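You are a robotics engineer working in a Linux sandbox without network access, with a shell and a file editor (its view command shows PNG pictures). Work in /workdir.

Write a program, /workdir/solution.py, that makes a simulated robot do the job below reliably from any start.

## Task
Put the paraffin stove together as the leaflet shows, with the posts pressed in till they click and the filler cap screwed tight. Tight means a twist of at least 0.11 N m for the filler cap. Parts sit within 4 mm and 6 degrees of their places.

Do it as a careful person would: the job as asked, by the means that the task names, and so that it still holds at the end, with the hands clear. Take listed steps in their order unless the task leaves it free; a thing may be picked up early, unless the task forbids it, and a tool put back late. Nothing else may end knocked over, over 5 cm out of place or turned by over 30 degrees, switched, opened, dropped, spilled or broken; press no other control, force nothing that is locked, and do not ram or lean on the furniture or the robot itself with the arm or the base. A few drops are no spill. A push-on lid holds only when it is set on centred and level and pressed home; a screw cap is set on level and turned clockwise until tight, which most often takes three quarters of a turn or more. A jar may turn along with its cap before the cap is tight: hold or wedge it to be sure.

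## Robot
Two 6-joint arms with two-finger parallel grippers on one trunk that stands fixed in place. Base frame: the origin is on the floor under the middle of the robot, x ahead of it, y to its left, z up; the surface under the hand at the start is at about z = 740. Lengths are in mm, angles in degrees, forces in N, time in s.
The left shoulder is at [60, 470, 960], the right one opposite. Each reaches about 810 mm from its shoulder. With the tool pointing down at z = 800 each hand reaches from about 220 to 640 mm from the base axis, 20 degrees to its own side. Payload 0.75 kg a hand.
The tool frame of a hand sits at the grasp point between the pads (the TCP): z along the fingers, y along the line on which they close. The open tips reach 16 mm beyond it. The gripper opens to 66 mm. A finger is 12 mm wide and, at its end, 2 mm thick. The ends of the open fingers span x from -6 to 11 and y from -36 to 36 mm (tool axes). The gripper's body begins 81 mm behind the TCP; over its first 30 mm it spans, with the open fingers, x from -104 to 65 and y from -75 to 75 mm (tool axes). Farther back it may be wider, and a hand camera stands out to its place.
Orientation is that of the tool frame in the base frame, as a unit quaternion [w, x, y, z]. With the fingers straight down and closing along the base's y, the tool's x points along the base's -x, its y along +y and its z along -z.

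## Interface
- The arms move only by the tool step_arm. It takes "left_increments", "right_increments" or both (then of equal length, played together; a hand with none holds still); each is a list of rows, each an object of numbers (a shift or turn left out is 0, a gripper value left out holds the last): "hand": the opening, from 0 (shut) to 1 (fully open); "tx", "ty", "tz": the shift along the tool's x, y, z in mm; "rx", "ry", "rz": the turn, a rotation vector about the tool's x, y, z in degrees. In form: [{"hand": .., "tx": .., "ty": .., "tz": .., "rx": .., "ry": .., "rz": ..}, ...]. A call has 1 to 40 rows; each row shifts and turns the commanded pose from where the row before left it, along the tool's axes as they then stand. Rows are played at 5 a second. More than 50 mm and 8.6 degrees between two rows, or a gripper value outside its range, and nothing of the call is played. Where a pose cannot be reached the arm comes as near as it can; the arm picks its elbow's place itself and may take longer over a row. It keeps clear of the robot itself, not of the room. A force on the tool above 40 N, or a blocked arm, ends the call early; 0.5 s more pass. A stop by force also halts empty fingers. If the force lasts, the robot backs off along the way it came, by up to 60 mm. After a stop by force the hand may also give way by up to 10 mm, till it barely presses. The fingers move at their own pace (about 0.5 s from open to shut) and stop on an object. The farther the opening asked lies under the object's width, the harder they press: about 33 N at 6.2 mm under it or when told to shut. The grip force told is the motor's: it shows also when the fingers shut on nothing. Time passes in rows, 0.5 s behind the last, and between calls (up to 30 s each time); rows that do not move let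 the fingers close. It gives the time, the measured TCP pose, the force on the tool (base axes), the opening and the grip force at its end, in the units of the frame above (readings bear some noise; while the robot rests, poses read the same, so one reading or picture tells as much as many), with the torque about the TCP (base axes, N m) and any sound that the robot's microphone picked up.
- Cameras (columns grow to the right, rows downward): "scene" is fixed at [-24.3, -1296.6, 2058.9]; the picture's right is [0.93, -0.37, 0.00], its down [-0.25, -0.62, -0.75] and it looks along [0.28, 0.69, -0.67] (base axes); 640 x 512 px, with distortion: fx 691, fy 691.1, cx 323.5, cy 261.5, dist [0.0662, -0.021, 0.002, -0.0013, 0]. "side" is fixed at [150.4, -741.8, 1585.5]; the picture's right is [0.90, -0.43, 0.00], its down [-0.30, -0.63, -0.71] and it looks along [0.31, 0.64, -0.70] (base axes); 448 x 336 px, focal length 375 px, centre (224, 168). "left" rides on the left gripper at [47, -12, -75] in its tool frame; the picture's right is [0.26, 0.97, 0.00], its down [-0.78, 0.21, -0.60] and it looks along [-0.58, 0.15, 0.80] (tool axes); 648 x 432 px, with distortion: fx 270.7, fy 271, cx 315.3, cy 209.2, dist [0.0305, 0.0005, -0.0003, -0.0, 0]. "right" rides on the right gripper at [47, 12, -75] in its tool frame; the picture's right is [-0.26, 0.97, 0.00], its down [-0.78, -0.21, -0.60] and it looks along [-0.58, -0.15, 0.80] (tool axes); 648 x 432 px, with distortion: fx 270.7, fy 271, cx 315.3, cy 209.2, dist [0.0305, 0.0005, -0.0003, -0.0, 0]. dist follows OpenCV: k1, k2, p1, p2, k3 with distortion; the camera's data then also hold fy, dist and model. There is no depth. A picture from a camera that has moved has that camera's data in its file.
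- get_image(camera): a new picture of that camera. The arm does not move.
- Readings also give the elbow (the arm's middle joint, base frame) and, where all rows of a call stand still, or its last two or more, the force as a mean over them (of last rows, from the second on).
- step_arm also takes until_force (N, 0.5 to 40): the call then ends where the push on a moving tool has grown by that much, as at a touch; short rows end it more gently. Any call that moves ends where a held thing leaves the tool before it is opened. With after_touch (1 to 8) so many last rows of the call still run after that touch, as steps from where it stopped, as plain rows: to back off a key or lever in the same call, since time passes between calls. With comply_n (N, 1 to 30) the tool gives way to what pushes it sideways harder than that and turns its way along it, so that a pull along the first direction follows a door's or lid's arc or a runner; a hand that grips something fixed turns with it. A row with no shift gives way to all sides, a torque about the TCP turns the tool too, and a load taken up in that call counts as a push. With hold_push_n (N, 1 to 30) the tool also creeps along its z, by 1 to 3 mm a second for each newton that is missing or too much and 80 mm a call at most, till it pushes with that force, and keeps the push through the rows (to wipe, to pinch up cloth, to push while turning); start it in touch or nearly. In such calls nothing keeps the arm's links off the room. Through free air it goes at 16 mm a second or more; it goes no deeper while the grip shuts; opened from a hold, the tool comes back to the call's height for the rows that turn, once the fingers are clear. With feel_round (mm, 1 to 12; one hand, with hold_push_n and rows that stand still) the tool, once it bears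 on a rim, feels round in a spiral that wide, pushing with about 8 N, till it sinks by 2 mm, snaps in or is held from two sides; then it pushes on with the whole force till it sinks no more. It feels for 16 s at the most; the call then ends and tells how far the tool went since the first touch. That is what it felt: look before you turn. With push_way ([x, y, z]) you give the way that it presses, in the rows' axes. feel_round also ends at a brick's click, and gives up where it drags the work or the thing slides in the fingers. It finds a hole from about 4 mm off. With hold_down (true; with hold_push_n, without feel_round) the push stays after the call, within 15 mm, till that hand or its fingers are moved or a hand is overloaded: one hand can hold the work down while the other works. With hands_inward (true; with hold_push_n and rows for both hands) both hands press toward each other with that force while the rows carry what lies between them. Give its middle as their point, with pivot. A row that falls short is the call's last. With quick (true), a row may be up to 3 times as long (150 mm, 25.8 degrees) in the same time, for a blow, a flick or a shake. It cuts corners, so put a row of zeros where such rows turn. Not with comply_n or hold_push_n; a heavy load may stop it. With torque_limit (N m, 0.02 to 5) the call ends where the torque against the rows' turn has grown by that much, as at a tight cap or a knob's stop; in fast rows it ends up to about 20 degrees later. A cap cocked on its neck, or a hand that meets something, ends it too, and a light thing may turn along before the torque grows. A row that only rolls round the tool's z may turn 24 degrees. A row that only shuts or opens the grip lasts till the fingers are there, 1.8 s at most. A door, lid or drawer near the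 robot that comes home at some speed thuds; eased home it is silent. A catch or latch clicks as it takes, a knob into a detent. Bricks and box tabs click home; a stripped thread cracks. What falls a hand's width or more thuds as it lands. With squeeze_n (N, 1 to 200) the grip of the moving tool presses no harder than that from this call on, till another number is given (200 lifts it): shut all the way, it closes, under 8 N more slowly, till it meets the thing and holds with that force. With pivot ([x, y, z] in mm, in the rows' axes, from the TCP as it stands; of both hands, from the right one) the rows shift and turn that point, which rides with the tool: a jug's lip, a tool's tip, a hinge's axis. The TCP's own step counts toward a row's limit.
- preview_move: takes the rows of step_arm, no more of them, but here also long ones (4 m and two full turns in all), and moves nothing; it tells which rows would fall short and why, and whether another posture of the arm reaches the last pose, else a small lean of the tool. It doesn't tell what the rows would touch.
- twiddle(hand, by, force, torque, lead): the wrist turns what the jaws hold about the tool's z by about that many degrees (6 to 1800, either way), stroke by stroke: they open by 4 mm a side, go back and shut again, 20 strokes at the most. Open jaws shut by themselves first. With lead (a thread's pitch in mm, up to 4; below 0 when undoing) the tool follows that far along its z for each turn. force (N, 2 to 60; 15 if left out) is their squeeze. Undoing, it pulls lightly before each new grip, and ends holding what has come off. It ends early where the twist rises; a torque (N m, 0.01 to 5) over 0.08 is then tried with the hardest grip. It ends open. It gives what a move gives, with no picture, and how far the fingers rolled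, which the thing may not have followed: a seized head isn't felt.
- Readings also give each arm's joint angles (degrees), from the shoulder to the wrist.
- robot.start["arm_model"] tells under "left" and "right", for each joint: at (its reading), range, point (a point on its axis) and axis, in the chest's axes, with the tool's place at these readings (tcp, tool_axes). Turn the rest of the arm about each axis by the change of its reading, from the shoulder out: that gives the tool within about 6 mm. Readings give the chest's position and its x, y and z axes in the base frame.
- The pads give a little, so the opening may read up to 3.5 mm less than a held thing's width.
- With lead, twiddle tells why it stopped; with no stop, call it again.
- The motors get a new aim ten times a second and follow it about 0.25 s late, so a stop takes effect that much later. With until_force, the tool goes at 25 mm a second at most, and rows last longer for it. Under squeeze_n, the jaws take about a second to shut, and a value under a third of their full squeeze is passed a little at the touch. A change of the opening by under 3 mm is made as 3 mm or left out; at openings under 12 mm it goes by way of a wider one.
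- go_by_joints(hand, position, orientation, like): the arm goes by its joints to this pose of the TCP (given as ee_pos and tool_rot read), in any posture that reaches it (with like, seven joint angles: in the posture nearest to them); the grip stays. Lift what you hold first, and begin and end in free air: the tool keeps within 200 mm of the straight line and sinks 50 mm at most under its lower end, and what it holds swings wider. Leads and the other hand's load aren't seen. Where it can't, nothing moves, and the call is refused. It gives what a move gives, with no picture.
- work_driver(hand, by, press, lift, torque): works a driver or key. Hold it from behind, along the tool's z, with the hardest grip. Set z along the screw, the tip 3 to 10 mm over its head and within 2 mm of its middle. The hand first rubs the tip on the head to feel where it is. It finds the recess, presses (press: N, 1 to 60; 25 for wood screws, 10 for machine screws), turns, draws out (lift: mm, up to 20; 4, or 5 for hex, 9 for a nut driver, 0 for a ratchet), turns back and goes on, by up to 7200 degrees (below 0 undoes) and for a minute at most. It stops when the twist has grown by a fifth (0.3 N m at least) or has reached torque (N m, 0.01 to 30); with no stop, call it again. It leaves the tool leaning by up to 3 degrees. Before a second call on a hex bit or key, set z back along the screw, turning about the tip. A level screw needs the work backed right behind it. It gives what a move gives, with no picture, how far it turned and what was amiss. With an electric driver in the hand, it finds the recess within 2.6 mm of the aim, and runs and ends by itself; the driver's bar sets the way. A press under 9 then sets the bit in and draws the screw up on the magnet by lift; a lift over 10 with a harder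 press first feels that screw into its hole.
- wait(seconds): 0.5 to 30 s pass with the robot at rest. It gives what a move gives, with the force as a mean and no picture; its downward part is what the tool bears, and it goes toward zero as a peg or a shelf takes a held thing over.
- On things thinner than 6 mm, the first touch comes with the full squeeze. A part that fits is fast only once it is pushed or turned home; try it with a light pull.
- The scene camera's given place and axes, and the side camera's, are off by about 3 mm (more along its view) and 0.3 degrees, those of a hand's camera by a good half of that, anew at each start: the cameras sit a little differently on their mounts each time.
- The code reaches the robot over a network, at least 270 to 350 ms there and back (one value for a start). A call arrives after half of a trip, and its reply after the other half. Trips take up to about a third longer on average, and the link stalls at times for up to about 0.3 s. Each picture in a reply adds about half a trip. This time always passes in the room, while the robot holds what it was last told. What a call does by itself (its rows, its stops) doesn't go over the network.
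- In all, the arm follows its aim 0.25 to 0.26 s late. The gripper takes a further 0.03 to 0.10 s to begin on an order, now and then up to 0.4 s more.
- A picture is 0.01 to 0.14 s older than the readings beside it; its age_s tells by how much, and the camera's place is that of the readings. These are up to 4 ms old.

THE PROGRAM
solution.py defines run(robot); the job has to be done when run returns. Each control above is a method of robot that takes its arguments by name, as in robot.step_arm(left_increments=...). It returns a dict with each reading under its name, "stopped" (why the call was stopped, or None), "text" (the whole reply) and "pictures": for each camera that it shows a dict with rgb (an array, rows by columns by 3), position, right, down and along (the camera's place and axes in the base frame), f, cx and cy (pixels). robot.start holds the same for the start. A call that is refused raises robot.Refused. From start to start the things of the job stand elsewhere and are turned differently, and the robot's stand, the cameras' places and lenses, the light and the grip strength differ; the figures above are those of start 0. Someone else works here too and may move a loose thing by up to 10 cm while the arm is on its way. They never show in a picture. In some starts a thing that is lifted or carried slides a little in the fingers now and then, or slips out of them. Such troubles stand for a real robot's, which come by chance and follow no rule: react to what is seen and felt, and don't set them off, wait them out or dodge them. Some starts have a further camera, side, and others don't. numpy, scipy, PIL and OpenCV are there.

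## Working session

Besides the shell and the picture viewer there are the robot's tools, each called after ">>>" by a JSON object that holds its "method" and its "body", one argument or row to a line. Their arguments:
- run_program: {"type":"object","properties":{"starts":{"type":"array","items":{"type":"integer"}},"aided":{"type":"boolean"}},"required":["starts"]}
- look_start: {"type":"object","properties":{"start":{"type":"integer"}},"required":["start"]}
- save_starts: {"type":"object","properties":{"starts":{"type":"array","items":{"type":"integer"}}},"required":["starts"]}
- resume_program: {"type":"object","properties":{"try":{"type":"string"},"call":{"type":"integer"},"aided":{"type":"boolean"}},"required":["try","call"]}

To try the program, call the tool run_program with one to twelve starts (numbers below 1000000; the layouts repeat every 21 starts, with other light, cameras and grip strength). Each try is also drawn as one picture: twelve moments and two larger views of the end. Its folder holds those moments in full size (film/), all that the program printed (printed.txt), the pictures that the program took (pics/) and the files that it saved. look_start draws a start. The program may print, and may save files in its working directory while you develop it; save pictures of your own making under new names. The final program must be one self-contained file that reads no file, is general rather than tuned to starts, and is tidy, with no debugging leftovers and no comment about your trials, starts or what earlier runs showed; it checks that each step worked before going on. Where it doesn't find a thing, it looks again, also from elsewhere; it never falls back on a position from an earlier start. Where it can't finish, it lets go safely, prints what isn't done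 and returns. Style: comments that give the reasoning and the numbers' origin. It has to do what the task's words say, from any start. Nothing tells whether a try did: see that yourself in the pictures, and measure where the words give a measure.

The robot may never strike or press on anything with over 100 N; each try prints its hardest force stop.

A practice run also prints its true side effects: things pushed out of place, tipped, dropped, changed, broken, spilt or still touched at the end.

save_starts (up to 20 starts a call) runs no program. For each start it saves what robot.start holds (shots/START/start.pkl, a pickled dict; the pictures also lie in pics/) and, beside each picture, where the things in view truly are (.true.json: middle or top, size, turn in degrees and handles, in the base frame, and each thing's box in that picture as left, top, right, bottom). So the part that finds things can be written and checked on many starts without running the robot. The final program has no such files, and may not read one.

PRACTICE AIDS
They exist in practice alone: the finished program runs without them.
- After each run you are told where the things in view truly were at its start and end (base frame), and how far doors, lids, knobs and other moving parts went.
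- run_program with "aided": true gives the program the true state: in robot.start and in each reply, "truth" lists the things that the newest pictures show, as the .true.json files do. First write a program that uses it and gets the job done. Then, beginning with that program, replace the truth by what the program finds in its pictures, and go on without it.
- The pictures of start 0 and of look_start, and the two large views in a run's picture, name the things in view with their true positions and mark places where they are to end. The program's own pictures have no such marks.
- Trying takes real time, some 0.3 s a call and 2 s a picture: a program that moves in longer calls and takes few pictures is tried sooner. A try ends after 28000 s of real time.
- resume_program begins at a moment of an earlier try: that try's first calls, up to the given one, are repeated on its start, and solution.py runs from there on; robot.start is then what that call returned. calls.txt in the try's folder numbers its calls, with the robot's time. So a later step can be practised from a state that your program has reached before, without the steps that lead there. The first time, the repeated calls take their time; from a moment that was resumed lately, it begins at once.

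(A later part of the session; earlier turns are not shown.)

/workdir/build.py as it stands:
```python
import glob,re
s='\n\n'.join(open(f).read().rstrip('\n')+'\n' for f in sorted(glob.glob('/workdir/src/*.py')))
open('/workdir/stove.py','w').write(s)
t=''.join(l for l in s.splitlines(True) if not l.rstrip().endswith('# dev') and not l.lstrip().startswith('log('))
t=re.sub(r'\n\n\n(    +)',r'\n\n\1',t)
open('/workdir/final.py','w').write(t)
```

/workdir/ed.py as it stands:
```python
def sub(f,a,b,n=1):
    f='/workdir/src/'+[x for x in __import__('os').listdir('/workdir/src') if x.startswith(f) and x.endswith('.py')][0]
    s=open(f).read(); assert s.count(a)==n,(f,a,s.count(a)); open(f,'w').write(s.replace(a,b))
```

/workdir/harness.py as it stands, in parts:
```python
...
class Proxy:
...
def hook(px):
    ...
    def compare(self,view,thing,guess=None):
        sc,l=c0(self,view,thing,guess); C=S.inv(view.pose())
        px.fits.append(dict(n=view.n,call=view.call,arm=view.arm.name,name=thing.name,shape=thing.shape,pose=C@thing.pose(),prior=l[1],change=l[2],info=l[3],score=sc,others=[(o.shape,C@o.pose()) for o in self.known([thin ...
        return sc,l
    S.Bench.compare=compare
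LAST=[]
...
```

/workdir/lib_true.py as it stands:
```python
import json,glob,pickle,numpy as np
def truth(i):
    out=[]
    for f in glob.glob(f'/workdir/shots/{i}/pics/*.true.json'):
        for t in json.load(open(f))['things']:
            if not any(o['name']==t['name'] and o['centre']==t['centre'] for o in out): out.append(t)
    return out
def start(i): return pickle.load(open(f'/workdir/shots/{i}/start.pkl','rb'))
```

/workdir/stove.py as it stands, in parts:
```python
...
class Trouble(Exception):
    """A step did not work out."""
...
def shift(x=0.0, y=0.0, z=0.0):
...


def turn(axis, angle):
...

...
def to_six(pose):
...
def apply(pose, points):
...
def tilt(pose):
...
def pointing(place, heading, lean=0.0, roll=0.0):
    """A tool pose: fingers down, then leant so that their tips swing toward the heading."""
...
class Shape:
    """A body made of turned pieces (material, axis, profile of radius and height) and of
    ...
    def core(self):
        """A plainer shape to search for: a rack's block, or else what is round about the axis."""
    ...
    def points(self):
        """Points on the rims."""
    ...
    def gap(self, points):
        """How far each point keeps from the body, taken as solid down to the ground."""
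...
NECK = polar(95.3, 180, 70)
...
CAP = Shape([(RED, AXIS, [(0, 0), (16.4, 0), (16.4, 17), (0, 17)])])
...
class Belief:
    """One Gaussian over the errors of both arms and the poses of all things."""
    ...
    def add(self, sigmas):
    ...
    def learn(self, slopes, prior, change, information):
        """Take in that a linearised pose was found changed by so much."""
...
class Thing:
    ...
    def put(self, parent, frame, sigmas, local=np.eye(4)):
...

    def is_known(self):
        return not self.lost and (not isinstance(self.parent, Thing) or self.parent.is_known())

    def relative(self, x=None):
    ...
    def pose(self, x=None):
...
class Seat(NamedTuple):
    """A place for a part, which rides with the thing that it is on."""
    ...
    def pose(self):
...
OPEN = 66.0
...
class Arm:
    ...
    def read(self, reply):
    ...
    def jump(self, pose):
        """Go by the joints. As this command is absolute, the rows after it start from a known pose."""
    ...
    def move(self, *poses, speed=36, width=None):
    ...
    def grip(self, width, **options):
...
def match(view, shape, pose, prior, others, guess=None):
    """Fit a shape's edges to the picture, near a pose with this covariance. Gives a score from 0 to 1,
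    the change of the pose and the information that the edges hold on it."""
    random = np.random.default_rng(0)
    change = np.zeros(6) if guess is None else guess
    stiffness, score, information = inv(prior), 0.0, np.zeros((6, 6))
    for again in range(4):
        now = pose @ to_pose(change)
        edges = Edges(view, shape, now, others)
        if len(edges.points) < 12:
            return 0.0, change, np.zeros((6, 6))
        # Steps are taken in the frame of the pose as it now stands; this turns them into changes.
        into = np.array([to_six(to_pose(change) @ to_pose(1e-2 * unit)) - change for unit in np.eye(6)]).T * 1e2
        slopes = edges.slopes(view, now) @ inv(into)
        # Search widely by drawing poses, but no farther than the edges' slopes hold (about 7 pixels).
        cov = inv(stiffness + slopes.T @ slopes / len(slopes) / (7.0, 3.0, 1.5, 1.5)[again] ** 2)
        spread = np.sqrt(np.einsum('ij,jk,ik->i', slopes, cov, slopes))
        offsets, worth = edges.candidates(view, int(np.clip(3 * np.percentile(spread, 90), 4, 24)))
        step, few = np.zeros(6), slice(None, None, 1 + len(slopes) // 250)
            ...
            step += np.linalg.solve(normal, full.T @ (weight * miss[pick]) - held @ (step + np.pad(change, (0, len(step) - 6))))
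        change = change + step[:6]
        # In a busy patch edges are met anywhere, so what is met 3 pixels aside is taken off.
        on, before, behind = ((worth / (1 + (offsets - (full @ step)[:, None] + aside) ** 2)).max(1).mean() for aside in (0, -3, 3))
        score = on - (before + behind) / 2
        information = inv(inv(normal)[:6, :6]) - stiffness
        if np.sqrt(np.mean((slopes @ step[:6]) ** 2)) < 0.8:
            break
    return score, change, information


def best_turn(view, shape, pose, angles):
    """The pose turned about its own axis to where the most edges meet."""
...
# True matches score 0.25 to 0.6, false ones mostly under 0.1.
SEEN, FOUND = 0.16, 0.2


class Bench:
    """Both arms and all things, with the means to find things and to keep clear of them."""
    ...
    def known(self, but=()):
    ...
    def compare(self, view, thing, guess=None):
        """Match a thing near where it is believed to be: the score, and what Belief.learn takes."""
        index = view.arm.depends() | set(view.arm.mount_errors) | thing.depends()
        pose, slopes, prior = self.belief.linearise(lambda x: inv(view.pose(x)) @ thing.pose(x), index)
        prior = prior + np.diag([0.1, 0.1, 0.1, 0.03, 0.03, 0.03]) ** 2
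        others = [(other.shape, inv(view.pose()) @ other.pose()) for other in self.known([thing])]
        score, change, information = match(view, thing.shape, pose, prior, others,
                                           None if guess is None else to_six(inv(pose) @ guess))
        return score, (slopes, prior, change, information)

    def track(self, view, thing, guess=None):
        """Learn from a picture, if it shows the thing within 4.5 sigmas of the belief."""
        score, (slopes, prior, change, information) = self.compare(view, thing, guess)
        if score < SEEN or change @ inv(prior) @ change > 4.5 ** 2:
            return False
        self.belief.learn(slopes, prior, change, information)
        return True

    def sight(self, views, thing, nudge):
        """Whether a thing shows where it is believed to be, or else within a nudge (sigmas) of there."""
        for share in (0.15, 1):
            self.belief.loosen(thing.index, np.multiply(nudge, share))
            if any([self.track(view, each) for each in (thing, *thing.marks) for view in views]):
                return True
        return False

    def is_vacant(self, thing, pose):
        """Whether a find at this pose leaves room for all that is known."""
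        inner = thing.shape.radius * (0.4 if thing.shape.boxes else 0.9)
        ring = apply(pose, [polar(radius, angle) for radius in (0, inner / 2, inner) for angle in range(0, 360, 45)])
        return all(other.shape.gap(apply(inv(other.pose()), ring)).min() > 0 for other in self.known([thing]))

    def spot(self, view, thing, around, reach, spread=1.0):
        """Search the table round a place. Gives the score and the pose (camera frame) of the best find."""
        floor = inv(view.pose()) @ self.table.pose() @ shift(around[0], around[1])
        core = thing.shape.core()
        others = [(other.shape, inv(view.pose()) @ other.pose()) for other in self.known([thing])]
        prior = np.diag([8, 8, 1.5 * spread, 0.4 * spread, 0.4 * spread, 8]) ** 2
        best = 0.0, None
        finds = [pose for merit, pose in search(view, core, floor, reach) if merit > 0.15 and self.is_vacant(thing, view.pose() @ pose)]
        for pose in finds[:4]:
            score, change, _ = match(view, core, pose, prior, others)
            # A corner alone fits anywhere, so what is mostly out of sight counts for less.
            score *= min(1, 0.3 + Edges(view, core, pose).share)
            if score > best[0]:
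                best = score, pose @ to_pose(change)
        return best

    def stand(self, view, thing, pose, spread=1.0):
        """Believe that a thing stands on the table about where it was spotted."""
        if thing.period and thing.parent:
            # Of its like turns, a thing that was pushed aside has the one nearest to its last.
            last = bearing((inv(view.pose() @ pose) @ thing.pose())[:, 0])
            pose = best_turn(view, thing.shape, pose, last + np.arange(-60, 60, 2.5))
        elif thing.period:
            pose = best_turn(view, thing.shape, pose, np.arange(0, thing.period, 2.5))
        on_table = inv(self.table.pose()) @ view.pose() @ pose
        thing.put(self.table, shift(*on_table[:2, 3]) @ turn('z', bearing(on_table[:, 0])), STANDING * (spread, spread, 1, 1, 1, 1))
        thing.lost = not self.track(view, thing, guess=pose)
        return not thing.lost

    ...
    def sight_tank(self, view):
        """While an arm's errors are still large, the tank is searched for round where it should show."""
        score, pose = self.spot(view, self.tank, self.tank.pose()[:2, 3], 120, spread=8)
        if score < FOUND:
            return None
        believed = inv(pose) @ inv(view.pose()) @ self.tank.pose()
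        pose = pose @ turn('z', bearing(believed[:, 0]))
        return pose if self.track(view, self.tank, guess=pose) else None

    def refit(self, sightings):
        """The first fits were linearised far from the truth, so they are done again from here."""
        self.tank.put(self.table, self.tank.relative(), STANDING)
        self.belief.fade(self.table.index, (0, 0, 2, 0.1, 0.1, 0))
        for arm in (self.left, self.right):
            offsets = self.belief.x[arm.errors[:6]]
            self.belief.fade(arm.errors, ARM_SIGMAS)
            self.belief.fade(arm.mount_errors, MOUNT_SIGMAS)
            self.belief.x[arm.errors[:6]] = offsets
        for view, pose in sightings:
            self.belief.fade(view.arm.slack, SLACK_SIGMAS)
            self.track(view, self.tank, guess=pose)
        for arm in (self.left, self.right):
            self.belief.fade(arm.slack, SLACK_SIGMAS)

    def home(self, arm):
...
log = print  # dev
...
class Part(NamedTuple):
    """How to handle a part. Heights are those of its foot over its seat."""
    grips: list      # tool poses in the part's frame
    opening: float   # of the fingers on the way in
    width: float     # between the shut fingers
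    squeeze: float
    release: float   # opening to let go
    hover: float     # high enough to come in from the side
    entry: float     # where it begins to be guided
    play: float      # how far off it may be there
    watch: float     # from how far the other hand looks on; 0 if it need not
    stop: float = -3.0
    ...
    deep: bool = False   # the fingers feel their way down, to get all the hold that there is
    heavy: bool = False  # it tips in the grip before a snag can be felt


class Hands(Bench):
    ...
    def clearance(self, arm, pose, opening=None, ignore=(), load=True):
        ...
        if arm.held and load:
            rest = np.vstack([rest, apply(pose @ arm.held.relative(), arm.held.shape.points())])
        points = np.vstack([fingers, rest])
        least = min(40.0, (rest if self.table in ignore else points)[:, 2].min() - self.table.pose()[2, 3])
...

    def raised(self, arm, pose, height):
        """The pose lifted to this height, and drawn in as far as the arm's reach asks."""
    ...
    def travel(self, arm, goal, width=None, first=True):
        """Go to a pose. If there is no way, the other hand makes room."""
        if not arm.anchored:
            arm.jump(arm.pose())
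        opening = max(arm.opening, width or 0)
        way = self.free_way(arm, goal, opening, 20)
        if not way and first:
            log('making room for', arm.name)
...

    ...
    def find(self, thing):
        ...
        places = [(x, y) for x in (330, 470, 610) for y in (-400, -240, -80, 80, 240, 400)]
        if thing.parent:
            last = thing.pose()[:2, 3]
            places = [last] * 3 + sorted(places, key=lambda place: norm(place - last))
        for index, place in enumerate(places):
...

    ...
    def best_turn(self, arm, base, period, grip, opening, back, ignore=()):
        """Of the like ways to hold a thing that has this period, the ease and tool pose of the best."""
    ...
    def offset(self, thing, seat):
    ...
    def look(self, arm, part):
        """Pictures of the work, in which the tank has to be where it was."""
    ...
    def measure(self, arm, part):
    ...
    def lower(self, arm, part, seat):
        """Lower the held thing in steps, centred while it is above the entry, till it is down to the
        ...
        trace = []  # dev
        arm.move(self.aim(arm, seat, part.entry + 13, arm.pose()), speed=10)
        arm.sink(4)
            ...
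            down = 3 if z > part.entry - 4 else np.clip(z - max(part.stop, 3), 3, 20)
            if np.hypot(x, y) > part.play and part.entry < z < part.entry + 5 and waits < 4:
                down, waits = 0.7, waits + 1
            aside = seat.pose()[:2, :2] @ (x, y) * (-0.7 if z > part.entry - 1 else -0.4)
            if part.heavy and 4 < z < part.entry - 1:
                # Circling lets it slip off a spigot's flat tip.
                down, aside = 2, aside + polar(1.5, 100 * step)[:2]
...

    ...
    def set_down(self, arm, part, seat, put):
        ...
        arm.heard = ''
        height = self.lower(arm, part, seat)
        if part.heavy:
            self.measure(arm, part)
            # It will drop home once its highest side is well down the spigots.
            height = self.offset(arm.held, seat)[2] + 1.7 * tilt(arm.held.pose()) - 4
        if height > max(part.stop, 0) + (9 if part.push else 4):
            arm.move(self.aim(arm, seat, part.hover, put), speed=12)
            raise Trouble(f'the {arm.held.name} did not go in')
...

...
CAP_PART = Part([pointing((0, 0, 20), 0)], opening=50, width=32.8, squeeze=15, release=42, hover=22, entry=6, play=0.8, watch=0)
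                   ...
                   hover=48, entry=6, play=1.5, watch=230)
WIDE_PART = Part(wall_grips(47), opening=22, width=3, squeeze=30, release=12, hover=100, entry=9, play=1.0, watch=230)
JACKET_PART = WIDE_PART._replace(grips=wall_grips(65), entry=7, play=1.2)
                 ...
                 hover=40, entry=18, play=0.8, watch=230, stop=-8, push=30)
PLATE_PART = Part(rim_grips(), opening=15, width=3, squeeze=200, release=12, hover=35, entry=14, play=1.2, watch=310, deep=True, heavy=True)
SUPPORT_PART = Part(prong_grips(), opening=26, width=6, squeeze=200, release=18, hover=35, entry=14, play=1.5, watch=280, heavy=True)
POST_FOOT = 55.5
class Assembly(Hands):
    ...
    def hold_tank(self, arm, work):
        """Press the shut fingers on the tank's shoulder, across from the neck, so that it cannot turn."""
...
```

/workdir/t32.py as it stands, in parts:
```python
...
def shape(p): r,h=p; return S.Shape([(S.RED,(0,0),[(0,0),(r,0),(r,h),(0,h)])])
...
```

```bash
cd /workdir; python3 - <<'E'
from lib_true import *
for st in (2,3,4,5,6):
    print(st,[(t['name'][:9],t['centre'][:2]) for t in truth(st) if t['name'] not in('wick','post')])
print([(t['name'],t['size']) for t in truth(2) if t['name'] not in('wick','post')])
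E
cat runs/037_start5/calls.txt | head -5; grep -n 'Trying\|TROUBLE' runs/037_start5/printed.txt | head
```

```text
2 [('stove tan', [511.0, 29.0]), ('narrow sl', [423.0, -165.0]), ('wide slee', [545.0, -336.0]), ('heat jack', [545.0, -197.0]), ('flame spr', [314.0, -152.0]), ('drip plat', [385.0, 361.0]), ('pot suppo', [358.0, -323.0])]
3 [('stove tan', [519.0, 25.0]), ('narrow sl', [317.0, -59.0]), ('wide slee', [565.0, -340.0]), ('heat jack', [564.0, -189.0]), ('flame spr', [352.0, -155.0]), ('drip plat', [407.0, 339.0]), ('pot suppo', [356.0, -313.0])]
4 [('stove tan', [494.0, 19.0]), ('narrow sl', [422.0, -185.0]), ('wide slee', [594.0, -372.0]), ('heat jack', [572.0, -202.0]), ('flame spr', [327.0, -163.0]), ('drip plat', [382.0, 334.0]), ('pot suppo', [357.0, -348.0])]
5 [('stove tan', [488.0, 28.0]), ('narrow sl', [408.0, -160.0]), ('wide slee', [545.0, -387.0]), ('heat jack', [543.0, -210.0]), ('flame spr', [312.0, -154.0]), ('drip plat', [391.0, 352.0]), ('pot suppo', [356.0, -328.0])]
6 [('stove tan', [467.0, 40.0]), ('narrow sl', [411.0, -146.0]), ('wide slee', [537.0, -377.0]), ('heat jack', [556.0, -206.0]), ('flame spr', [311.0, -142.0]), ('drip plat', [390.0, 346.0]), ('pot suppo', [355.0, -321.0])]
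[('stove tank', [240.0, 240.0, 101.0]), ('narrow sleeve', [58.0, 58.0, 80.0]), ('wide sleeve', [96.0, 96.0, 80.0]), ('heat jacket', [132.0, 132.0, 80.0]), ('flame spreader', [61.0, 61.0, 24.0]), ('drip plate', [234.0, 234.0, 17.0]), ('pot support', [186.0, 186.0, 32.0])]
1 2.2 s go_by_joints
2 3.8 s go_by_joints
3 7.9 s step_arm
4 8.2 s get_image
5 12.5 s step_arm
7:Trying again, as the filler cap did not go in.
160:Trying again, as the tank is not where it should be.
161:Trying again, as the tank was not found.
162:Trying again, as the tank was not found.
163:Trying again, as the tank was not found.
164:Trying again, as the tank was not found.
165:TROUBLE the tank was not found
```

```bash
cd /workdir; cp -r src src_037; cat > e1.py <<'E'
from ed import sub
# C: evidence
sub('e','''    """Fit a shape's edges to the picture, near a pose with this covariance. Gives a score from 0 to 1,
    the change of the pose and the information that the edges hold on it."""''','''    """Fit a shape's edges to the picture, near a pose with this covariance. Gives a score from 0 to 1,
    the number of edge points, the change of the pose and the information that the edges hold on it."""''')
sub('e','return 0.0, change, np.zeros((6, 6))','return 0.0, 0, change, np.zeros((6, 6))')
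sub('e','    return score, change, information','    return score, len(full), change, information')
sub('f','''the score, and what Belief.learn takes."""''','''score, number of points, and what Belief.learn takes."""''')
sub('f','''        score, change, information = match(view, thing.shape, pose, prior, others,
                                           None if guess is None else to_six(inv(pose) @ guess))
        return score, (slopes, prior, change, information)''','''        score, count, change, information = match(view, thing.shape, pose, prior, others,
                                                  None if guess is None else to_six(inv(pose) @ guess))
        return score, count, (slopes, prior, change, information)''')
sub('f','''        """Learn from a picture, if it shows the thing within 4.5 sigmas of the belief."""
        score, (slopes, prior, change, information) = self.compare(view, thing, guess)
        if score < SEEN or change @ inv(prior) @ change > 4.5 ** 2:
            return False
        self.belief.learn(slopes, prior, change, information)
        return True
''','''        """Learn from a picture, if it shows the thing within 4.5 sigmas of the belief. Gives the evidence:
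        above zero only then, and the weightier either way the more edges should have shown."""
        score, count, (slopes, prior, change, information) = self.compare(view, thing, guess)
        evidence = min(count, 100) * (score - 0.1)
        if score < SEEN or change @ inv(prior) @ change > 4.5 ** 2:
            return min(evidence, 0)
        self.belief.learn(slopes, prior, change, information)
        return evidence
''')
sub('f','''            if any([self.track(view, each) for each in (thing, *thing.marks) for view in views]):
                return True
''','''            before = self.belief.x.copy(), self.belief.cov.copy()
            evidence = sum(self.track(view, each) for each in (thing, *thing.marks) for view in views)
            log('   evidence', thing.name, share, round(evidence, 1)) if evidence < 12 else 0
            if evidence > PROOF:
                return True
            self.belief.x, self.belief.cov = before
''')
sub('f','''SEEN, FOUND = 0.16, 0.2
''','''SEEN, FOUND = 0.16, 0.2
# More evidence than a chance match of a few points gives.
PROOF = 3.0
''')
sub('f','score, change, _ = match(view, core, pose, prior, others)','score, _, change, _ = match(view, core, pose, prior, others)')
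sub('f','thing.lost = not self.track(view, thing, guess=pose)','thing.lost = self.track(view, thing, guess=pose) <= PROOF')
sub('f','return pose if self.track(view, self.tank, guess=pose) else None','return pose if self.track(view, self.tank, guess=pose) > PROOF else None')
# D
sub('f','''        return all(other.shape.gap(apply(inv(other.pose()), ring)).min() > 0 for other in self.known([thing]))''','''        return all(other.shape.gap(apply(inv(other.pose()), ring)).min() > 0
                   for other in self.known([thing, self.left.held, self.right.held]))''')
sub('f','core = thing.shape.core()','core = thing.with_marks().core()')
sub('f','pose = best_turn(view, thing.shape, pose, last + np.arange(-60, 60, 2.5))','pose = best_turn(view, thing.with_marks(), pose, last + np.arange(-60, 60, 2.5))')
sub('c','''    def is_known(self):''','''    def with_marks(self):
        """One shape for the thing and its marks."""
        lathes = [(material, apply(mark.frame, (*axis[:2], 0)), np.add(profile, (0, mark.frame[2, 3])))
                  for mark in self.marks for material, axis, profile in mark.shape.lathes]
        return Shape(self.shape.lathes + lathes, self.shape.boxes)

    def is_known(self):''')
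sub('g','''        if thing.parent:
            last = thing.pose()[:2, 3]
''','''        for arm in (self.left, self.right):
            arm.move(self.raised(arm, arm.pose(), max(arm.pose()[2, 3], 1040)), speed=24)
            self.travel(arm, self.home(arm))
        if thing.parent:
            last = thing.pose()[:2, 3]
''')
# B, E
sub('g','    heavy: bool = False  # it tips in the grip before a snag can be felt','    tips: bool = False   # it tips in the grip before a snag can be felt')
sub('g','''            rest = np.vstack([rest, apply(pose @ arm.held.relative(), arm.held.shape.points())])
''','''            # What is held by its edge may sag by 5 degrees.
            held = apply(pose @ arm.held.relative(), arm.held.shape.points())
            held[:, 2] -= 0.09 * norm(held[:, :2] - pose[:2, 3], axis=1)
            rest = np.vstack([rest, held])
''')
sub('g','part.entry + 13, arm.pose()','part.entry + 16, arm.pose()')
sub('g','part.entry < z < part.entry + 5 and waits < 4','part.entry < z < part.entry + 8 and waits < 6')
sub('g','''            if part.heavy and 4 < z < part.entry - 1:
                # Circling lets it slip off a spigot's flat tip.''','''            if part.tips and 2.5 < z < part.entry - 1:
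                # Circling lets it slip off a rim or a spigot's flat tip.''')
sub('g','''        height = self.lower(arm, part, seat)
        if part.heavy:
            self.measure(arm, part)
            # It will drop home once its highest side is well down the spigots.
            height = self.offset(arm.held, seat)[2] + 1.7 * tilt(arm.held.pose()) - 4
        if height > max(part.stop, 0) + (9 if part.push else 4):
''','''        is_in = self.lower(arm, part, seat) < max(part.stop, 0) + (9 if part.push else 4)
        if part.tips:
            self.measure(arm, part)
            # It will drop home once its highest side is well past the entry.
            rise = arm.held.shape.radius * np.sin(np.radians(tilt(inv(seat.pose()) @ arm.held.pose())))
            is_in = self.offset(arm.held, seat)[2] + rise < part.entry - 3.5
            log('  highest side', self.offset(arm.held, seat), round(rise, 1))
        if not is_in:
''')
sub('h','hover=100, entry=9, play=1.0, watch=230)','hover=100, entry=9, play=1.0, watch=230, tips=True)')
sub('h','hover=35, entry=14, play=1.2, watch=310, deep=True, heavy=True)','hover=46, entry=14, play=1.2, watch=310, deep=True, tips=True)')
sub('h','hover=35, entry=14, play=1.5, watch=280, heavy=True)','hover=40, entry=11, play=1.5, watch=280, tips=True)')
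# A
sub('g','''                arm.jump(arm.pose())
                arm.move(self.raised''','''                arm.jump(arm.pose())
                if not arm.held and arm.opening > 2:
                    arm.grip(min(arm.opening + 10, OPEN))
                arm.move(self.raised''')
s=open('/workdir/harness.py').read()
s=s.replace("sc,l=c0(self,view,thing,guess);","sc,cnt,l=c0(self,view,thing,guess);").replace("score=sc,others","score=sc,count=cnt,others").replace("        return sc,l\n","        return sc,cnt,l\n")
open('/workdir/harness.py','w').write(s)
E
python3 e1.py; grep -n '^[0-9]* -\?[0-9]' runs/037_start4/printed.txt | cut -c1-150 | head -60; for r in 035_start2 037_start3 037_start5 037_start6; do echo $r;  grep '^[0-9]\+ -\?[0-9]' runs/$r/printed.txt | awk '{printf "%s ",$2}'; echo; grep '^[0-9]\+ -\?[0-9]' runs/$r/printed.txt | tail -4 | cut -c1-120; done
```

```text
14:1 0.05 0.0 31.7 [-0.54 -0.04 22.26] [-2.   1.7 18. ]
15:2 0.01 -0.02 32.0 [-0.95  1.67 20.56] [-2.   1.7 18. ]
16:3 0.04 0.0 31.9 [-0.65  1.56 20.35] [-2.   1.7 18. ]
17:4 0.03 -0.01 31.9 [-0.65  1.66 21.16] [-2.   1.7 18. ]
18:5 0.05 0.01 32.2 [-0.45  1.65 21.14] [-2.   1.7 18. ]
19:6 0.05 0.01 31.7 [-0.35  1.35 21.16] [-2.   1.7 18. ]
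20:7 -0.02 -0.06 32.2 [-0.62  2.05 21.06] [-2.   1.7 18. ]
21:8 0.04 0.0 31.7 [ 0.15  1.63 22.04] [-2.   1.7 18. ]
22:9 0.06 0.02 32.2 [-0.34  1.45 21.76] [-2.   1.7 18. ]
23:10 0.05 0.01 31.7 [-0.54  1.76 21.54] [-2.   1.7 18. ]
24:11 0.02 -0.02 32.0 [-0.64  1.77 22.05] [-2.   1.7 18. ]
25:12 0.04 0.0 31.9 [-0.46  1.16 22.66] [-2.   1.7 18. ]
26:13 0.04 0.0 32.0 [ 0.03  0.85 22.76] [-2.   1.7 18. ]
27:14 0.02 -0.02 32.4 [ 0.06  1.44 22.56] [-2.   1.7 18. ]
28:15 0.06 0.02 32.0 [-0.43  1.66 22.26] [-2.   1.7 18. ]
29:16 0.05 0.01 32.2 [-0.3   2.35 22.24] [-2.   1.7 18. ]
30:17 0.02 -0.02 32.0 [ 0.04  1.05 22.55] [-2.   1.7 18. ]
31:18 0.28 0.24 32.6 [-0.24  1.34 22.76] [-2.   1.7 18. ]
32:19 0.19 0.15 29.7 [-5.81  0.29 23.  ] [-2.   1.7 18. ]
33:20 0.18 0.14 27.5 [-7.02  0.25 22.29] [-2.   1.7 18. ]
34:21 0.13 0.09 21.2 [-9.03  0.04 23.23] [-2.   1.7 18. ]
49:1 0.34 0.0 32.6 [ 2.12  0.67 24.43] [ 4.7  4.9 18.5]
50:2 0.27 -0.04 28.8 [-8.96 -0.8  21.1 ] [ 4.7  4.9 18.5]
51:3 0.33 0.0 32.6 [ 1.09  0.02 24.23] [ 4.7  4.9 18.5]
52:4 0.33 0.0 32.6 [ 0.4   0.15 25.36] [ 4.7  4.9 18.5]
53:5 0.32 -0.01 32.6 [ 1.63  0.79 24.65] [ 4.7  4.9 18.5]
54:6 0.35 0.02 32.6 [ 0.97 -0.27 25.84] [ 4.7  4.9 18.5]
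55:7 0.24 -0.09 29.3 [-6.14 -2.37 28.19] [ 4.7  4.9 18.5]
56:8 0.28 -0.05 32.6 [ 3.66 -0.57 25.81] [ 4.7  4.9 18.5]
57:9 0.26 -0.07 32.6 [ 2.39 -0.01 24.21] [ 4.7  4.9 18.5]
58:10 0.31 -0.02 32.6 [ 3.2   0.35 23.71] [ 4.7  4.9 18.5]
59:11 0.31 -0.02 28.1 [-6.65 -0.47 22.18] [ 4.7  4.9 18.5]
60:12 0.36 0.03 32.6 [ 2.79  0.16 23.61] [ 4.7  4.9 18.5]
61:13 0.29 -0.04 25.6 [-6.24 -2.17 26.79] [ 4.7  4.9 18.5]
62:14 0.24 -0.09 29.3 [-2.84 -0.1  24.63] [ 4.7  4.9 18.5]
63:15 0.24 -0.09 28.1 [-3.96 -0.26 25.24] [ 4.7  4.9 18.5]
64:16 0.27 -0.06 25.9 [-4.49 -1.04 25.66] [ 4.7  4.9 18.5]
65:17 0.15 -0.18 19.1 [-8.07 -0.81 20.88] [ 4.7  4.9 18.5]
035_start2
0.03 0.05 0.03 0.06 0.05 0.03 0.02 0.04 0.03 0.03 0.01 0.04 0.0 0.05 0.04 0.05 0.03 0.01 0.16 0.21 0.3 
18 0.01 -0.02 32.5 [ 1.28  0.16 27.09] [ 1.3  2.8 19.4]
19 0.16 0.13 32.2 [ 0.85  0.3  26.69] [ 1.3  2.8 19.4]
20 0.21 0.18 32.5 [ 0.71 -0.14 25.6 ] [ 1.3  2.8 19.4]
21 0.3 0.27 30.4 [-3.77  0.59 24.52] [ 1.3  2.8 19.4]
037_start3
0.02 0.0 0.04 0.04 0.02 0.03 0.04 0.01 0.0 -0.01 0.05 0.01 0.06 0.04 0.06 0.02 0.07 0.03 0.17 0.24 0.29 
18 0.03 0.0 32.2 [ 0.9  -1.17 22.79] [ 0.9  1.1 19.4]
19 0.17 0.14 32.5 [ 0.13 -0.76 23.4 ] [ 0.9  1.1 19.4]
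20 0.24 0.21 32.5 [ 3.57 -2.33 25.71] [ 0.9  1.1 19.4]
21 0.29 0.26 32.5 [ 3.08 -2.53 25.24] [ 0.9  1.1 19.4]
037_start5
0.01 0.02 0.03 0.03 0.02 0.02 -0.01 0.03 0.02 0.04 0.04 0.03 0.03 -0.03 0.07 -0.01 0.03 0.17 0.18 
16 -0.01 -0.03 31.8 [ 0.88 -0.31 23.11] [-1.8 -1.8 17.7]
17 0.03 0.01 32.5 [ 0.87 -0.49 22.69] [-1.8 -1.8 17.7]
18 0.17 0.15 32.2 [ 0.79 -0.01 22.62] [-1.8 -1.8 17.7]
19 0.18 0.16 32.5 [ 0.61  0.23 22.1 ] [-1.8 -1.8 17.7]
037_start6
0.05 0.01 0.05 0.06 0.06 0.05 0.03 0.01 0.01 0.04 0.01 0.02 0.05 0.05 0.01 0.0 0.01 0.2 0.24 
16 0.0 -0.05 32.4 [ 0.89  0.58 24.07] [ 3.2  2.3 16.6]
17 0.01 -0.04 32.2 [ 0.49  0.26 24.28] [ 3.2  2.3 16.6]
18 0.2 0.15 32.2 [ 1.4   0.6  24.28] [ 3.2  2.3 16.6]
19 0.24 0.19 32.4 [ 1.2   0.59 24.38] [ 3.2  2.3 16.6]
```

```bash
cd /workdir; cat > e2.py <<'E'
from ed import sub
sub('h','''        """Turn in strokes of 40 degrees, which is all the room that the burner leaves the fingers."""
        arm, holder, seat = self.left, self.right, Seat(self.tank, shift(*NECK[:2], 57.3))
        grip, stroke = pointing((0, 0, 23), 0, 0, -20), np.array([0, 0, 0, 0, 0, 40])
''','''        """Turn in strokes of 40 degrees, which is all the room that the burner leaves the fingers. Their
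        squeeze limits the twist: they slip at 0.17 to 0.3 N m, before the thread or the tank gives."""
        arm, holder, seat = self.left, self.right, Seat(self.tank, shift(*NECK[:2], 57.3))
        grip = pointing((0, 0, 23), 0, 0, -20)
''')
sub('h','''        self.hold_tank(holder, seat.pose() @ grip @ turn('z', 20))
''','''        self.look(arm, CAP_PART)
        self.hold_tank(holder, seat.pose() @ grip @ turn('z', 20))
''')
sub('h','start, squeeze, twists, tight = arm.command, 12, [], 0','start, stroke, squeeze, twists, tight = arm.command, 40, 12, [], 0')
sub('h','''start, start + stroke], [CAP''','''start, start + np.eye(6)[5] * stroke], [CAP''')
sub('h','''            twist = twists[-1] - np.median(twists[:7])
''','''            # The wrist's own friction shows in the first, free turns.
            twist = twists[-1] - min(np.median(twists[:7]), 0.05)
''')
sub('h','''            tight += twist > 0.15
            squeeze += 2 * (0.07 < twist < 0.15)
''','''            # With a noise of 0.025 N m, one high reading or two fair ones prove the 0.11 N m.
            tight += int(twist > 0.13) + int(twist > 0.17)
            # Fingers that slip far walk off the cap, so the last strokes are short.
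            stroke, squeeze = (15, min(squeeze + 2, 18)) if twist > 0.07 else (40, squeeze)
''')
sub('h','''        self.cap.put(self.tank, seat.frame, (0.5, 0.5, 3, 0.5, 0.5, 0))
''','''        if tight < 2:
            raise Trouble('the filler cap did not get tight')
        self.cap.put(self.tank, seat.frame, (0.5, 0.5, 3, 0.5, 0.5, 0))
''')
E
python3 e2.py; python3 build.py; python3 -c "import stove, final"; cat solution.py
```

```text
import sys; sys.path.insert(0,'/workdir')
import harness
def run(robot): harness.go(robot,harness.whole)
```

>>> {"method": "run_program", "body": {
  "starts": [7,8]
}}

```text
start 7: the program ran to its end; ended at 1076 s after 542 calls; force stops 0; side effects: none; picture: runs/038_start7/film.png
truly, at the start (base frame, mm): stove tank middle [513.0, 39.0, 790.0], turned -86.0 degrees; wick middle [585.0, 315.0, 803.0], turned -85.0 degrees; wick middle [588.0, 281.0, 803.0], turned -85.0 degrees; wick middle [591.0, 247.0, 803.0], turned -85.0 degrees; wick middle [594.0, 213.0, 803.0], turned -85.0 degrees; wick middle [620.0, 318.0, 803.0], turned -85.0 degrees; wick middle [624.0, 284.0, 803.0], turned -85.0 degrees; wick middle [627.0, 251.0, 803.0], turned -85.0 degrees; wick middle [630.0, 217.0, 803.0], turned -85.0 degrees; narrow sleeve middle [402.0, -189.0, 780.0], turned -70.0 degrees; wide sleeve middle [584.0, -339.0, 780.0], turned -97.0 degrees; heat jacket middle [568.0, -192.0, 780.0], turned -90.0 degrees; flame spreader middle [293.0, -142.0, 752.0], turned -116.0 degrees; drip plate middle [392.0, 369.0, 748.0], turned -98.0 degrees; pot support middle [362.0, -362.0, 756.0], turned -85.0 degrees; post middle [629.0, 455.0, 814.0], turned -105.0 degrees
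truly, at the end (base frame, mm): stove tank middle [515.0, 39.0, 790.0], turned -87.0 degrees; wick middle [548.0, 55.0, 803.0], turned -78.0 degrees; narrow sleeve middle [514.0, 39.0, 872.0], turned -176.0 degrees; wide sleeve middle [515.0, 38.0, 872.0], turned -94.0 degrees; heat jacket middle [513.0, 39.0, 872.0], turned -46.0 degrees; flame spreader middle [514.0, 39.0, 916.0], turned 98.0 degrees; drip plate middle [515.0, 37.0, 926.0], turned 153.0 degrees; pot support middle [514.0, 37.0, 937.0], turned -178.0 degrees; post middle [471.0, -49.0, 864.0], turned -158.0 degrees; post middle [461.0, 120.0, 864.0], turned 162.0 degrees; post middle [612.0, 44.0, 864.0], turned 155.0 degrees; filler cap middle [420.0, 33.0, 805.0], turned -3.0 degrees; wick block middle [606.0, 266.0, 760.0], turned -85.0 degrees; post block middle [620.0, 424.0, 760.0], turned -105.0 degrees
k post [ 0.09 -0.06  0.18 -0.16 -0.05 69.7 ] [0.0, 0.24, 0.42, 0.52]
plan post left 9.5 44.0 [ -9.  44.  82.  59.  28. -80.] [-58.  56.  49.  34.  42. -49.]
   evidence post rack 0.15 10.7
miss [-0.04 -1.97 -1.36] [-0.01  0.03  0.16 -0.27 -0.64  0.25] [ 0.27 -0.24  0.04 -0.07]
grasp [ 1.28 -1.43  0.35] opening 8.6 [0.73, 0.64]
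held post [-0.69  0.04 -0.25 -0.2   0.18  0.19] [0.0, 0.0, 0.58, 0.57] [516.79  37.41   3.4 ]
  lower 0.4,-0.4,13.4 0.3,-0.8,10.0 -0.1,-0.4,6.3 0.1,-0.7,4.0 0.2,-0.1,0.8 0.1,0.4,-3.4 0.2,0.1,-5.6 0.3,0.2,-15.1 1.1,-0.9,-15.2 1.3,-0.9,-15.1/5 z 2.9 tilt 0.3 [-0.8  0.5  6.4]
   press [ 0.74 -0.41  2.93] 135.8 [-0.8  0.5  6.4] []
   press [ 0.62 -0.51  2.7 ] 135.8 [ 0.6 -1.1  9.6] []
  [481] !! step_arm None ['heard: snap']
pressed [ 2.7 -3.3 12.8] [ 0.67 -0.55  1.61] ['snap']
check post [ -0.18  -0.09   0.76   0.45  -0.01 109.64] [0.0, 0.0, 0.51, 0.55]
== saved s4 at call 485 t=964.1
plan drip plate left 13.9 6.0 [-39.  40. 105.  10.  39. -25.] [-45.  41.  61.   2.  74.  83.]
miss [-0.5  -0.17 -1.07] [ 0.04  0.22 -0.12 -0.32  0.11  0.5 ] [ 0.38 -0.35  0.08 -0.1 ]
grasp [-0.8   0.17 -3.11] opening 3.2 [0.55, 0.51]
   evidence drip plate 0.15 3.3
held drip plate [ 0.1  -0.17  1.96  3.51 -3.7   0.5 ] [0.54, 0.0, 0.05, 0.22] [517.52  37.54   3.12]
  lower 0.2,2.2,8.6 0.3,0.7,5.3 0.5,0.3,4.1 -0.3,0.7,0.8 0.3,-0.2,-2.1 0.4,-0.2,-4.6 -1.0,0.6,-7.9 -0.9,0.3,-9.6 0.7,0.5,-11.2 0.8,0.5,-12.7 0.5,0.4,-14.1/6 z -0.1 tilt 0.3 [0.6 0.2 4.3]
held drip plate [ 0.19 -0.01  1.62  2.73 -2.45  0.4 ] [0.53, 0.0, 0.32, 0.28] [517.61  37.42   3.01]
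  highest side [2.56 1.62 0.98] 3.7
check drip plate [ 1.86 -0.31  0.79  0.26 -0.46  1.13] [0.55, 0.0, 0.36, 0.35]
== saved s5 at call 516 t=1015.7
plan pot support right -2.3 35.0 [   2.   49.   91.   22.   70. -155.] [49. 49. 50. -2. 46. -2.]
miss [-2.29  0.02 -0.34] [ 0.09 -0.46  0.88 -0.04 -0.78  0.09] [ 0.45 -0.63 -0.15  0.04]
grasp [-1.43  1.76  1.3 ] opening 5.8 [0.35, 0.36]
held pot support [-0.88  0.3   0.39  0.15  5.49  0.21] [0.41, 0.4, 0.3, 0.19] [516.74  36.9    2.75]
  lower -0.6,-0.4,1.2 -0.2,0.1,1.4 0.6,0.7,0.7 0.5,0.8,-1.8/2 -0.0,-1.3,-5.6 1.1,-1.0,-5.9 1.7,0.1,-6.5 -1.3,-1.5,-11.3/5 z -0.3 tilt 1.3 [2.3 1.4 2.6]
held pot support [-1.12  0.33  1.44  0.23  4.04 -0.02] [0.43, 0.15, 0.28, 0.09] [516.63  36.99   2.78]
  highest side [-0.46 -0.81 -0.36] 0.7
check pot support [ -0.63  -0.82  -0.01   0.1   -0.13 -90.26] [0.45, 0.4, 0.26, 0.2]
== saved s6 at call 540 t=1066.0
real 1326s cpu 63s calls 543

start 8: the program ran to its end; ended at 1162 s after 577 calls; force stops 0; side effects: none; picture: runs/038_start8/film.png
truly, at the start (base frame, mm): stove tank middle [524.0, 39.0, 790.0], turned -86.0 degrees; wick middle [570.0, 320.0, 803.0], turned -100.0 degrees; wick middle [564.0, 287.0, 803.0], turned -100.0 degrees; wick middle [558.0, 253.0, 803.0], turned -100.0 degrees; wick middle [552.0, 220.0, 803.0], turned -100.0 degrees; wick middle [605.0, 314.0, 803.0], turned -100.0 degrees; wick middle [599.0, 280.0, 803.0], turned -100.0 degrees; wick middle [593.0, 247.0, 803.0], turned -100.0 degrees; wick middle [587.0, 213.0, 803.0], turned -100.0 degrees; narrow sleeve middle [411.0, -145.0, 780.0], turned -103.0 degrees; wide sleeve middle [550.0, -378.0, 780.0], turned -108.0 degrees; heat jacket middle [570.0, -197.0, 780.0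], turned -117.0 degrees; flame spreader middle [296.0, -68.0, 752.0], turned -90.0 degrees; drip plate middle [388.0, 351.0, 748.0], turned -88.0 degrees; pot support middle [370.0, -325.0, 756.0], turned -90.0 degrees; post middle [561.0, 454.0, 814.0], turned -77.0 degrees
truly, at the end (base frame, mm): stove tank middle [528.0, 38.0, 790.0], turned -85.0 degrees; wick middle [561.0, 55.0, 803.0], turned -70.0 degrees; wick middle [539.0, 74.0, 803.0], turned -74.0 degrees; wick middle [510.0, 72.0, 803.0], turned -39.0 degrees; wick middle [491.0, 50.0, 803.0], turned -117.0 degrees; wick middle [493.0, 21.0, 803.0], turned -95.0 degrees; wick middle [516.0, 2.0, 803.0], turned -75.0 degrees; wick middle [545.0, 4.0, 803.0], turned -65.0 degrees; wick middle [563.0, 26.0, 803.0], turned -130.0 degrees; narrow sleeve middle [528.0, 39.0, 872.0], turned -10.0 degrees; wide sleeve middle [529.0, 39.0, 872.0], turned 1.0 degrees; heat jacket middle [528.0, 39.0, 872.0], turned -68.0 degrees; flame spreader middle [528.0, 40.0, 916.0], turned 158.0 degrees; drip plate middle [529.0, 37.0, 926.0], turned 154.0 degrees; pot support middle [529.0, 39.0, 937.0], turned -175.0 degrees; post middle [625.0, 46.0, 864.0], turned -36.0 degrees
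ost [ -0.29  -0.33   1.15   0.34   0.12 -79.73] [0.0, 0.0, 0.53, 0.53]
== saved s4 at call 496 t=1012.0
plan drip plate left 13.5 6.0 [-39.  43.  97.   6.  44. -35.] [-43.  43.  57.  -1.  75.  84.]
miss [-0.02 -1.66 -1.72] [-0.06  0.4  -0.34 -0.38  0.01  0.3 ] [ 0.09  0.21  0.12 -0.13]
miss [-0.33 -0.06 -2.21] [ 0.    0.51 -0.15 -0.35 -0.28  0.2 ] [ 0.16  0.18  0.07 -0.15]
miss [-0.41  0.05  0.09] [-0.01  0.31 -0.09 -0.35 -0.13  0.19] [ 0.21  0.17  0.05 -0.15]
grasp [-3.83 -1.62 -4.6 ] opening 2.5 [0.53, 0.5]
   evidence drip plate 0.15 -1.9
held drip plate [-2.24  1.4  -1.4   8.18 -0.53  2.57] [0.02, 0.19, 0.33, 0.33] [533.38  39.8    4.7 ]
  lower -1.7,1.0,6.1 -0.5,0.2,4.6 -0.2,-0.3,3.7 0.8,-0.5,0.5 -0.0,0.2,-2.7 0.2,-0.1,-4.7 -0.5,1.3,-7.1 -0.4,0.8,-10.8 -0.2,0.6,-11.9 0.1,-1.3,-13.8/6 z 0.2 tilt 0.1 [-4.9  1.3  5.1]
   evidence drip plate 0.15 -7.9
held drip plate [-2.14  0.92 -0.53  4.88  1.66  3.14] [0.05, 0.06, 0.34, 0.37] [533.5   39.42   4.74]
  highest side [ 1.48 -0.2   5.36] 8.4
Trying again, as the drip plate did not go in.
   evidence drip plate 0.15 -9.4
held drip plate [-2.57  1.75 -0.56  9.56  1.66  2.74] [0.01, 0.1, 0.34, 0.34] [533.61  39.58   4.68]
  lower -0.9,0.9,6.8 -1.1,1.0,5.7 -0.1,0.5,5.0 0.7,-0.5,3.7 1.0,-1.0,2.3 -0.7,0.4,-2.0 -1.5,1.6,-5.0 -1.4,1.1,-7.1 0.3,-1.1,-7.0 0.5,-1.0,-8.5 0.3,-0.3,-9.9 -0.0,-0.5,-12.3 0.4,-1.1,-12.9/6 z 1.1 tilt 0.2 [-0.9  1.   3.8]
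held drip plate [-2.38  1.68 -0.96  8.24  2.61  3.14] [0.51, 0.0, 0.33, 0.19] [533.69  39.46   4.75]
  highest side [ 1.16 -0.02  3.33] 3.5
check drip plate [   1.29   -0.37    1.81    0.4    -0.11 -120.29] [0.5, 0.0, 0.36, 0.37]
== saved s5 at call 548 t=1097.5
plan pot support right -4.6 35.0 [   4.   50.   89.   28.   69. -151.] [46. 52. 46.  3. 50. -8.]
miss [-1.09  0.14 -0.42] [ 0.02 -0.13  0.38  0.11 -0.32 -0.46] [-0.02  0.11 -0.06  0.01]
grasp [-0.41  0.39  0.68] opening 5.7 [0.37, 0.38]
held pot support [-1.23  0.51  1.48 -0.03 -0.61  0.11] [0.37, 0.36, 0.26, 0.15] [533.37  39.52   4.89]
  lower -1.5,-2.1,5.4 -2.1,-0.6,0.5 0.8,0.4,2.1 -0.0,-0.2,-3.6 0.5,-1.2,-4.1 1.0,-0.7,-4.1 -0.3,1.1,-5.6 -1.2,-0.3,-9.1 0.4,0.3,-8.9 1.1,0.8,-10.5/2 1.6,0.9,-11.1/7 z -0.1 tilt 0.3 [-1.4 -1.3  4.7]
held pot support [-1.17  0.7   1.24 -0.13 -1.33 -0.25] [0.39, 0.21, 0.29, 0.1] [533.53  39.63   5.  ]
  highest side [ 0.93  1.46 -0.3 ] 1.5
check pot support [  0.22   1.19   0.34   0.33  -0.06 -89.65] [0.39, 0.26, 0.29, 0.16]
== saved s6 at call 575 t=1151.0
real 1426s cpu 67s calls 578
```

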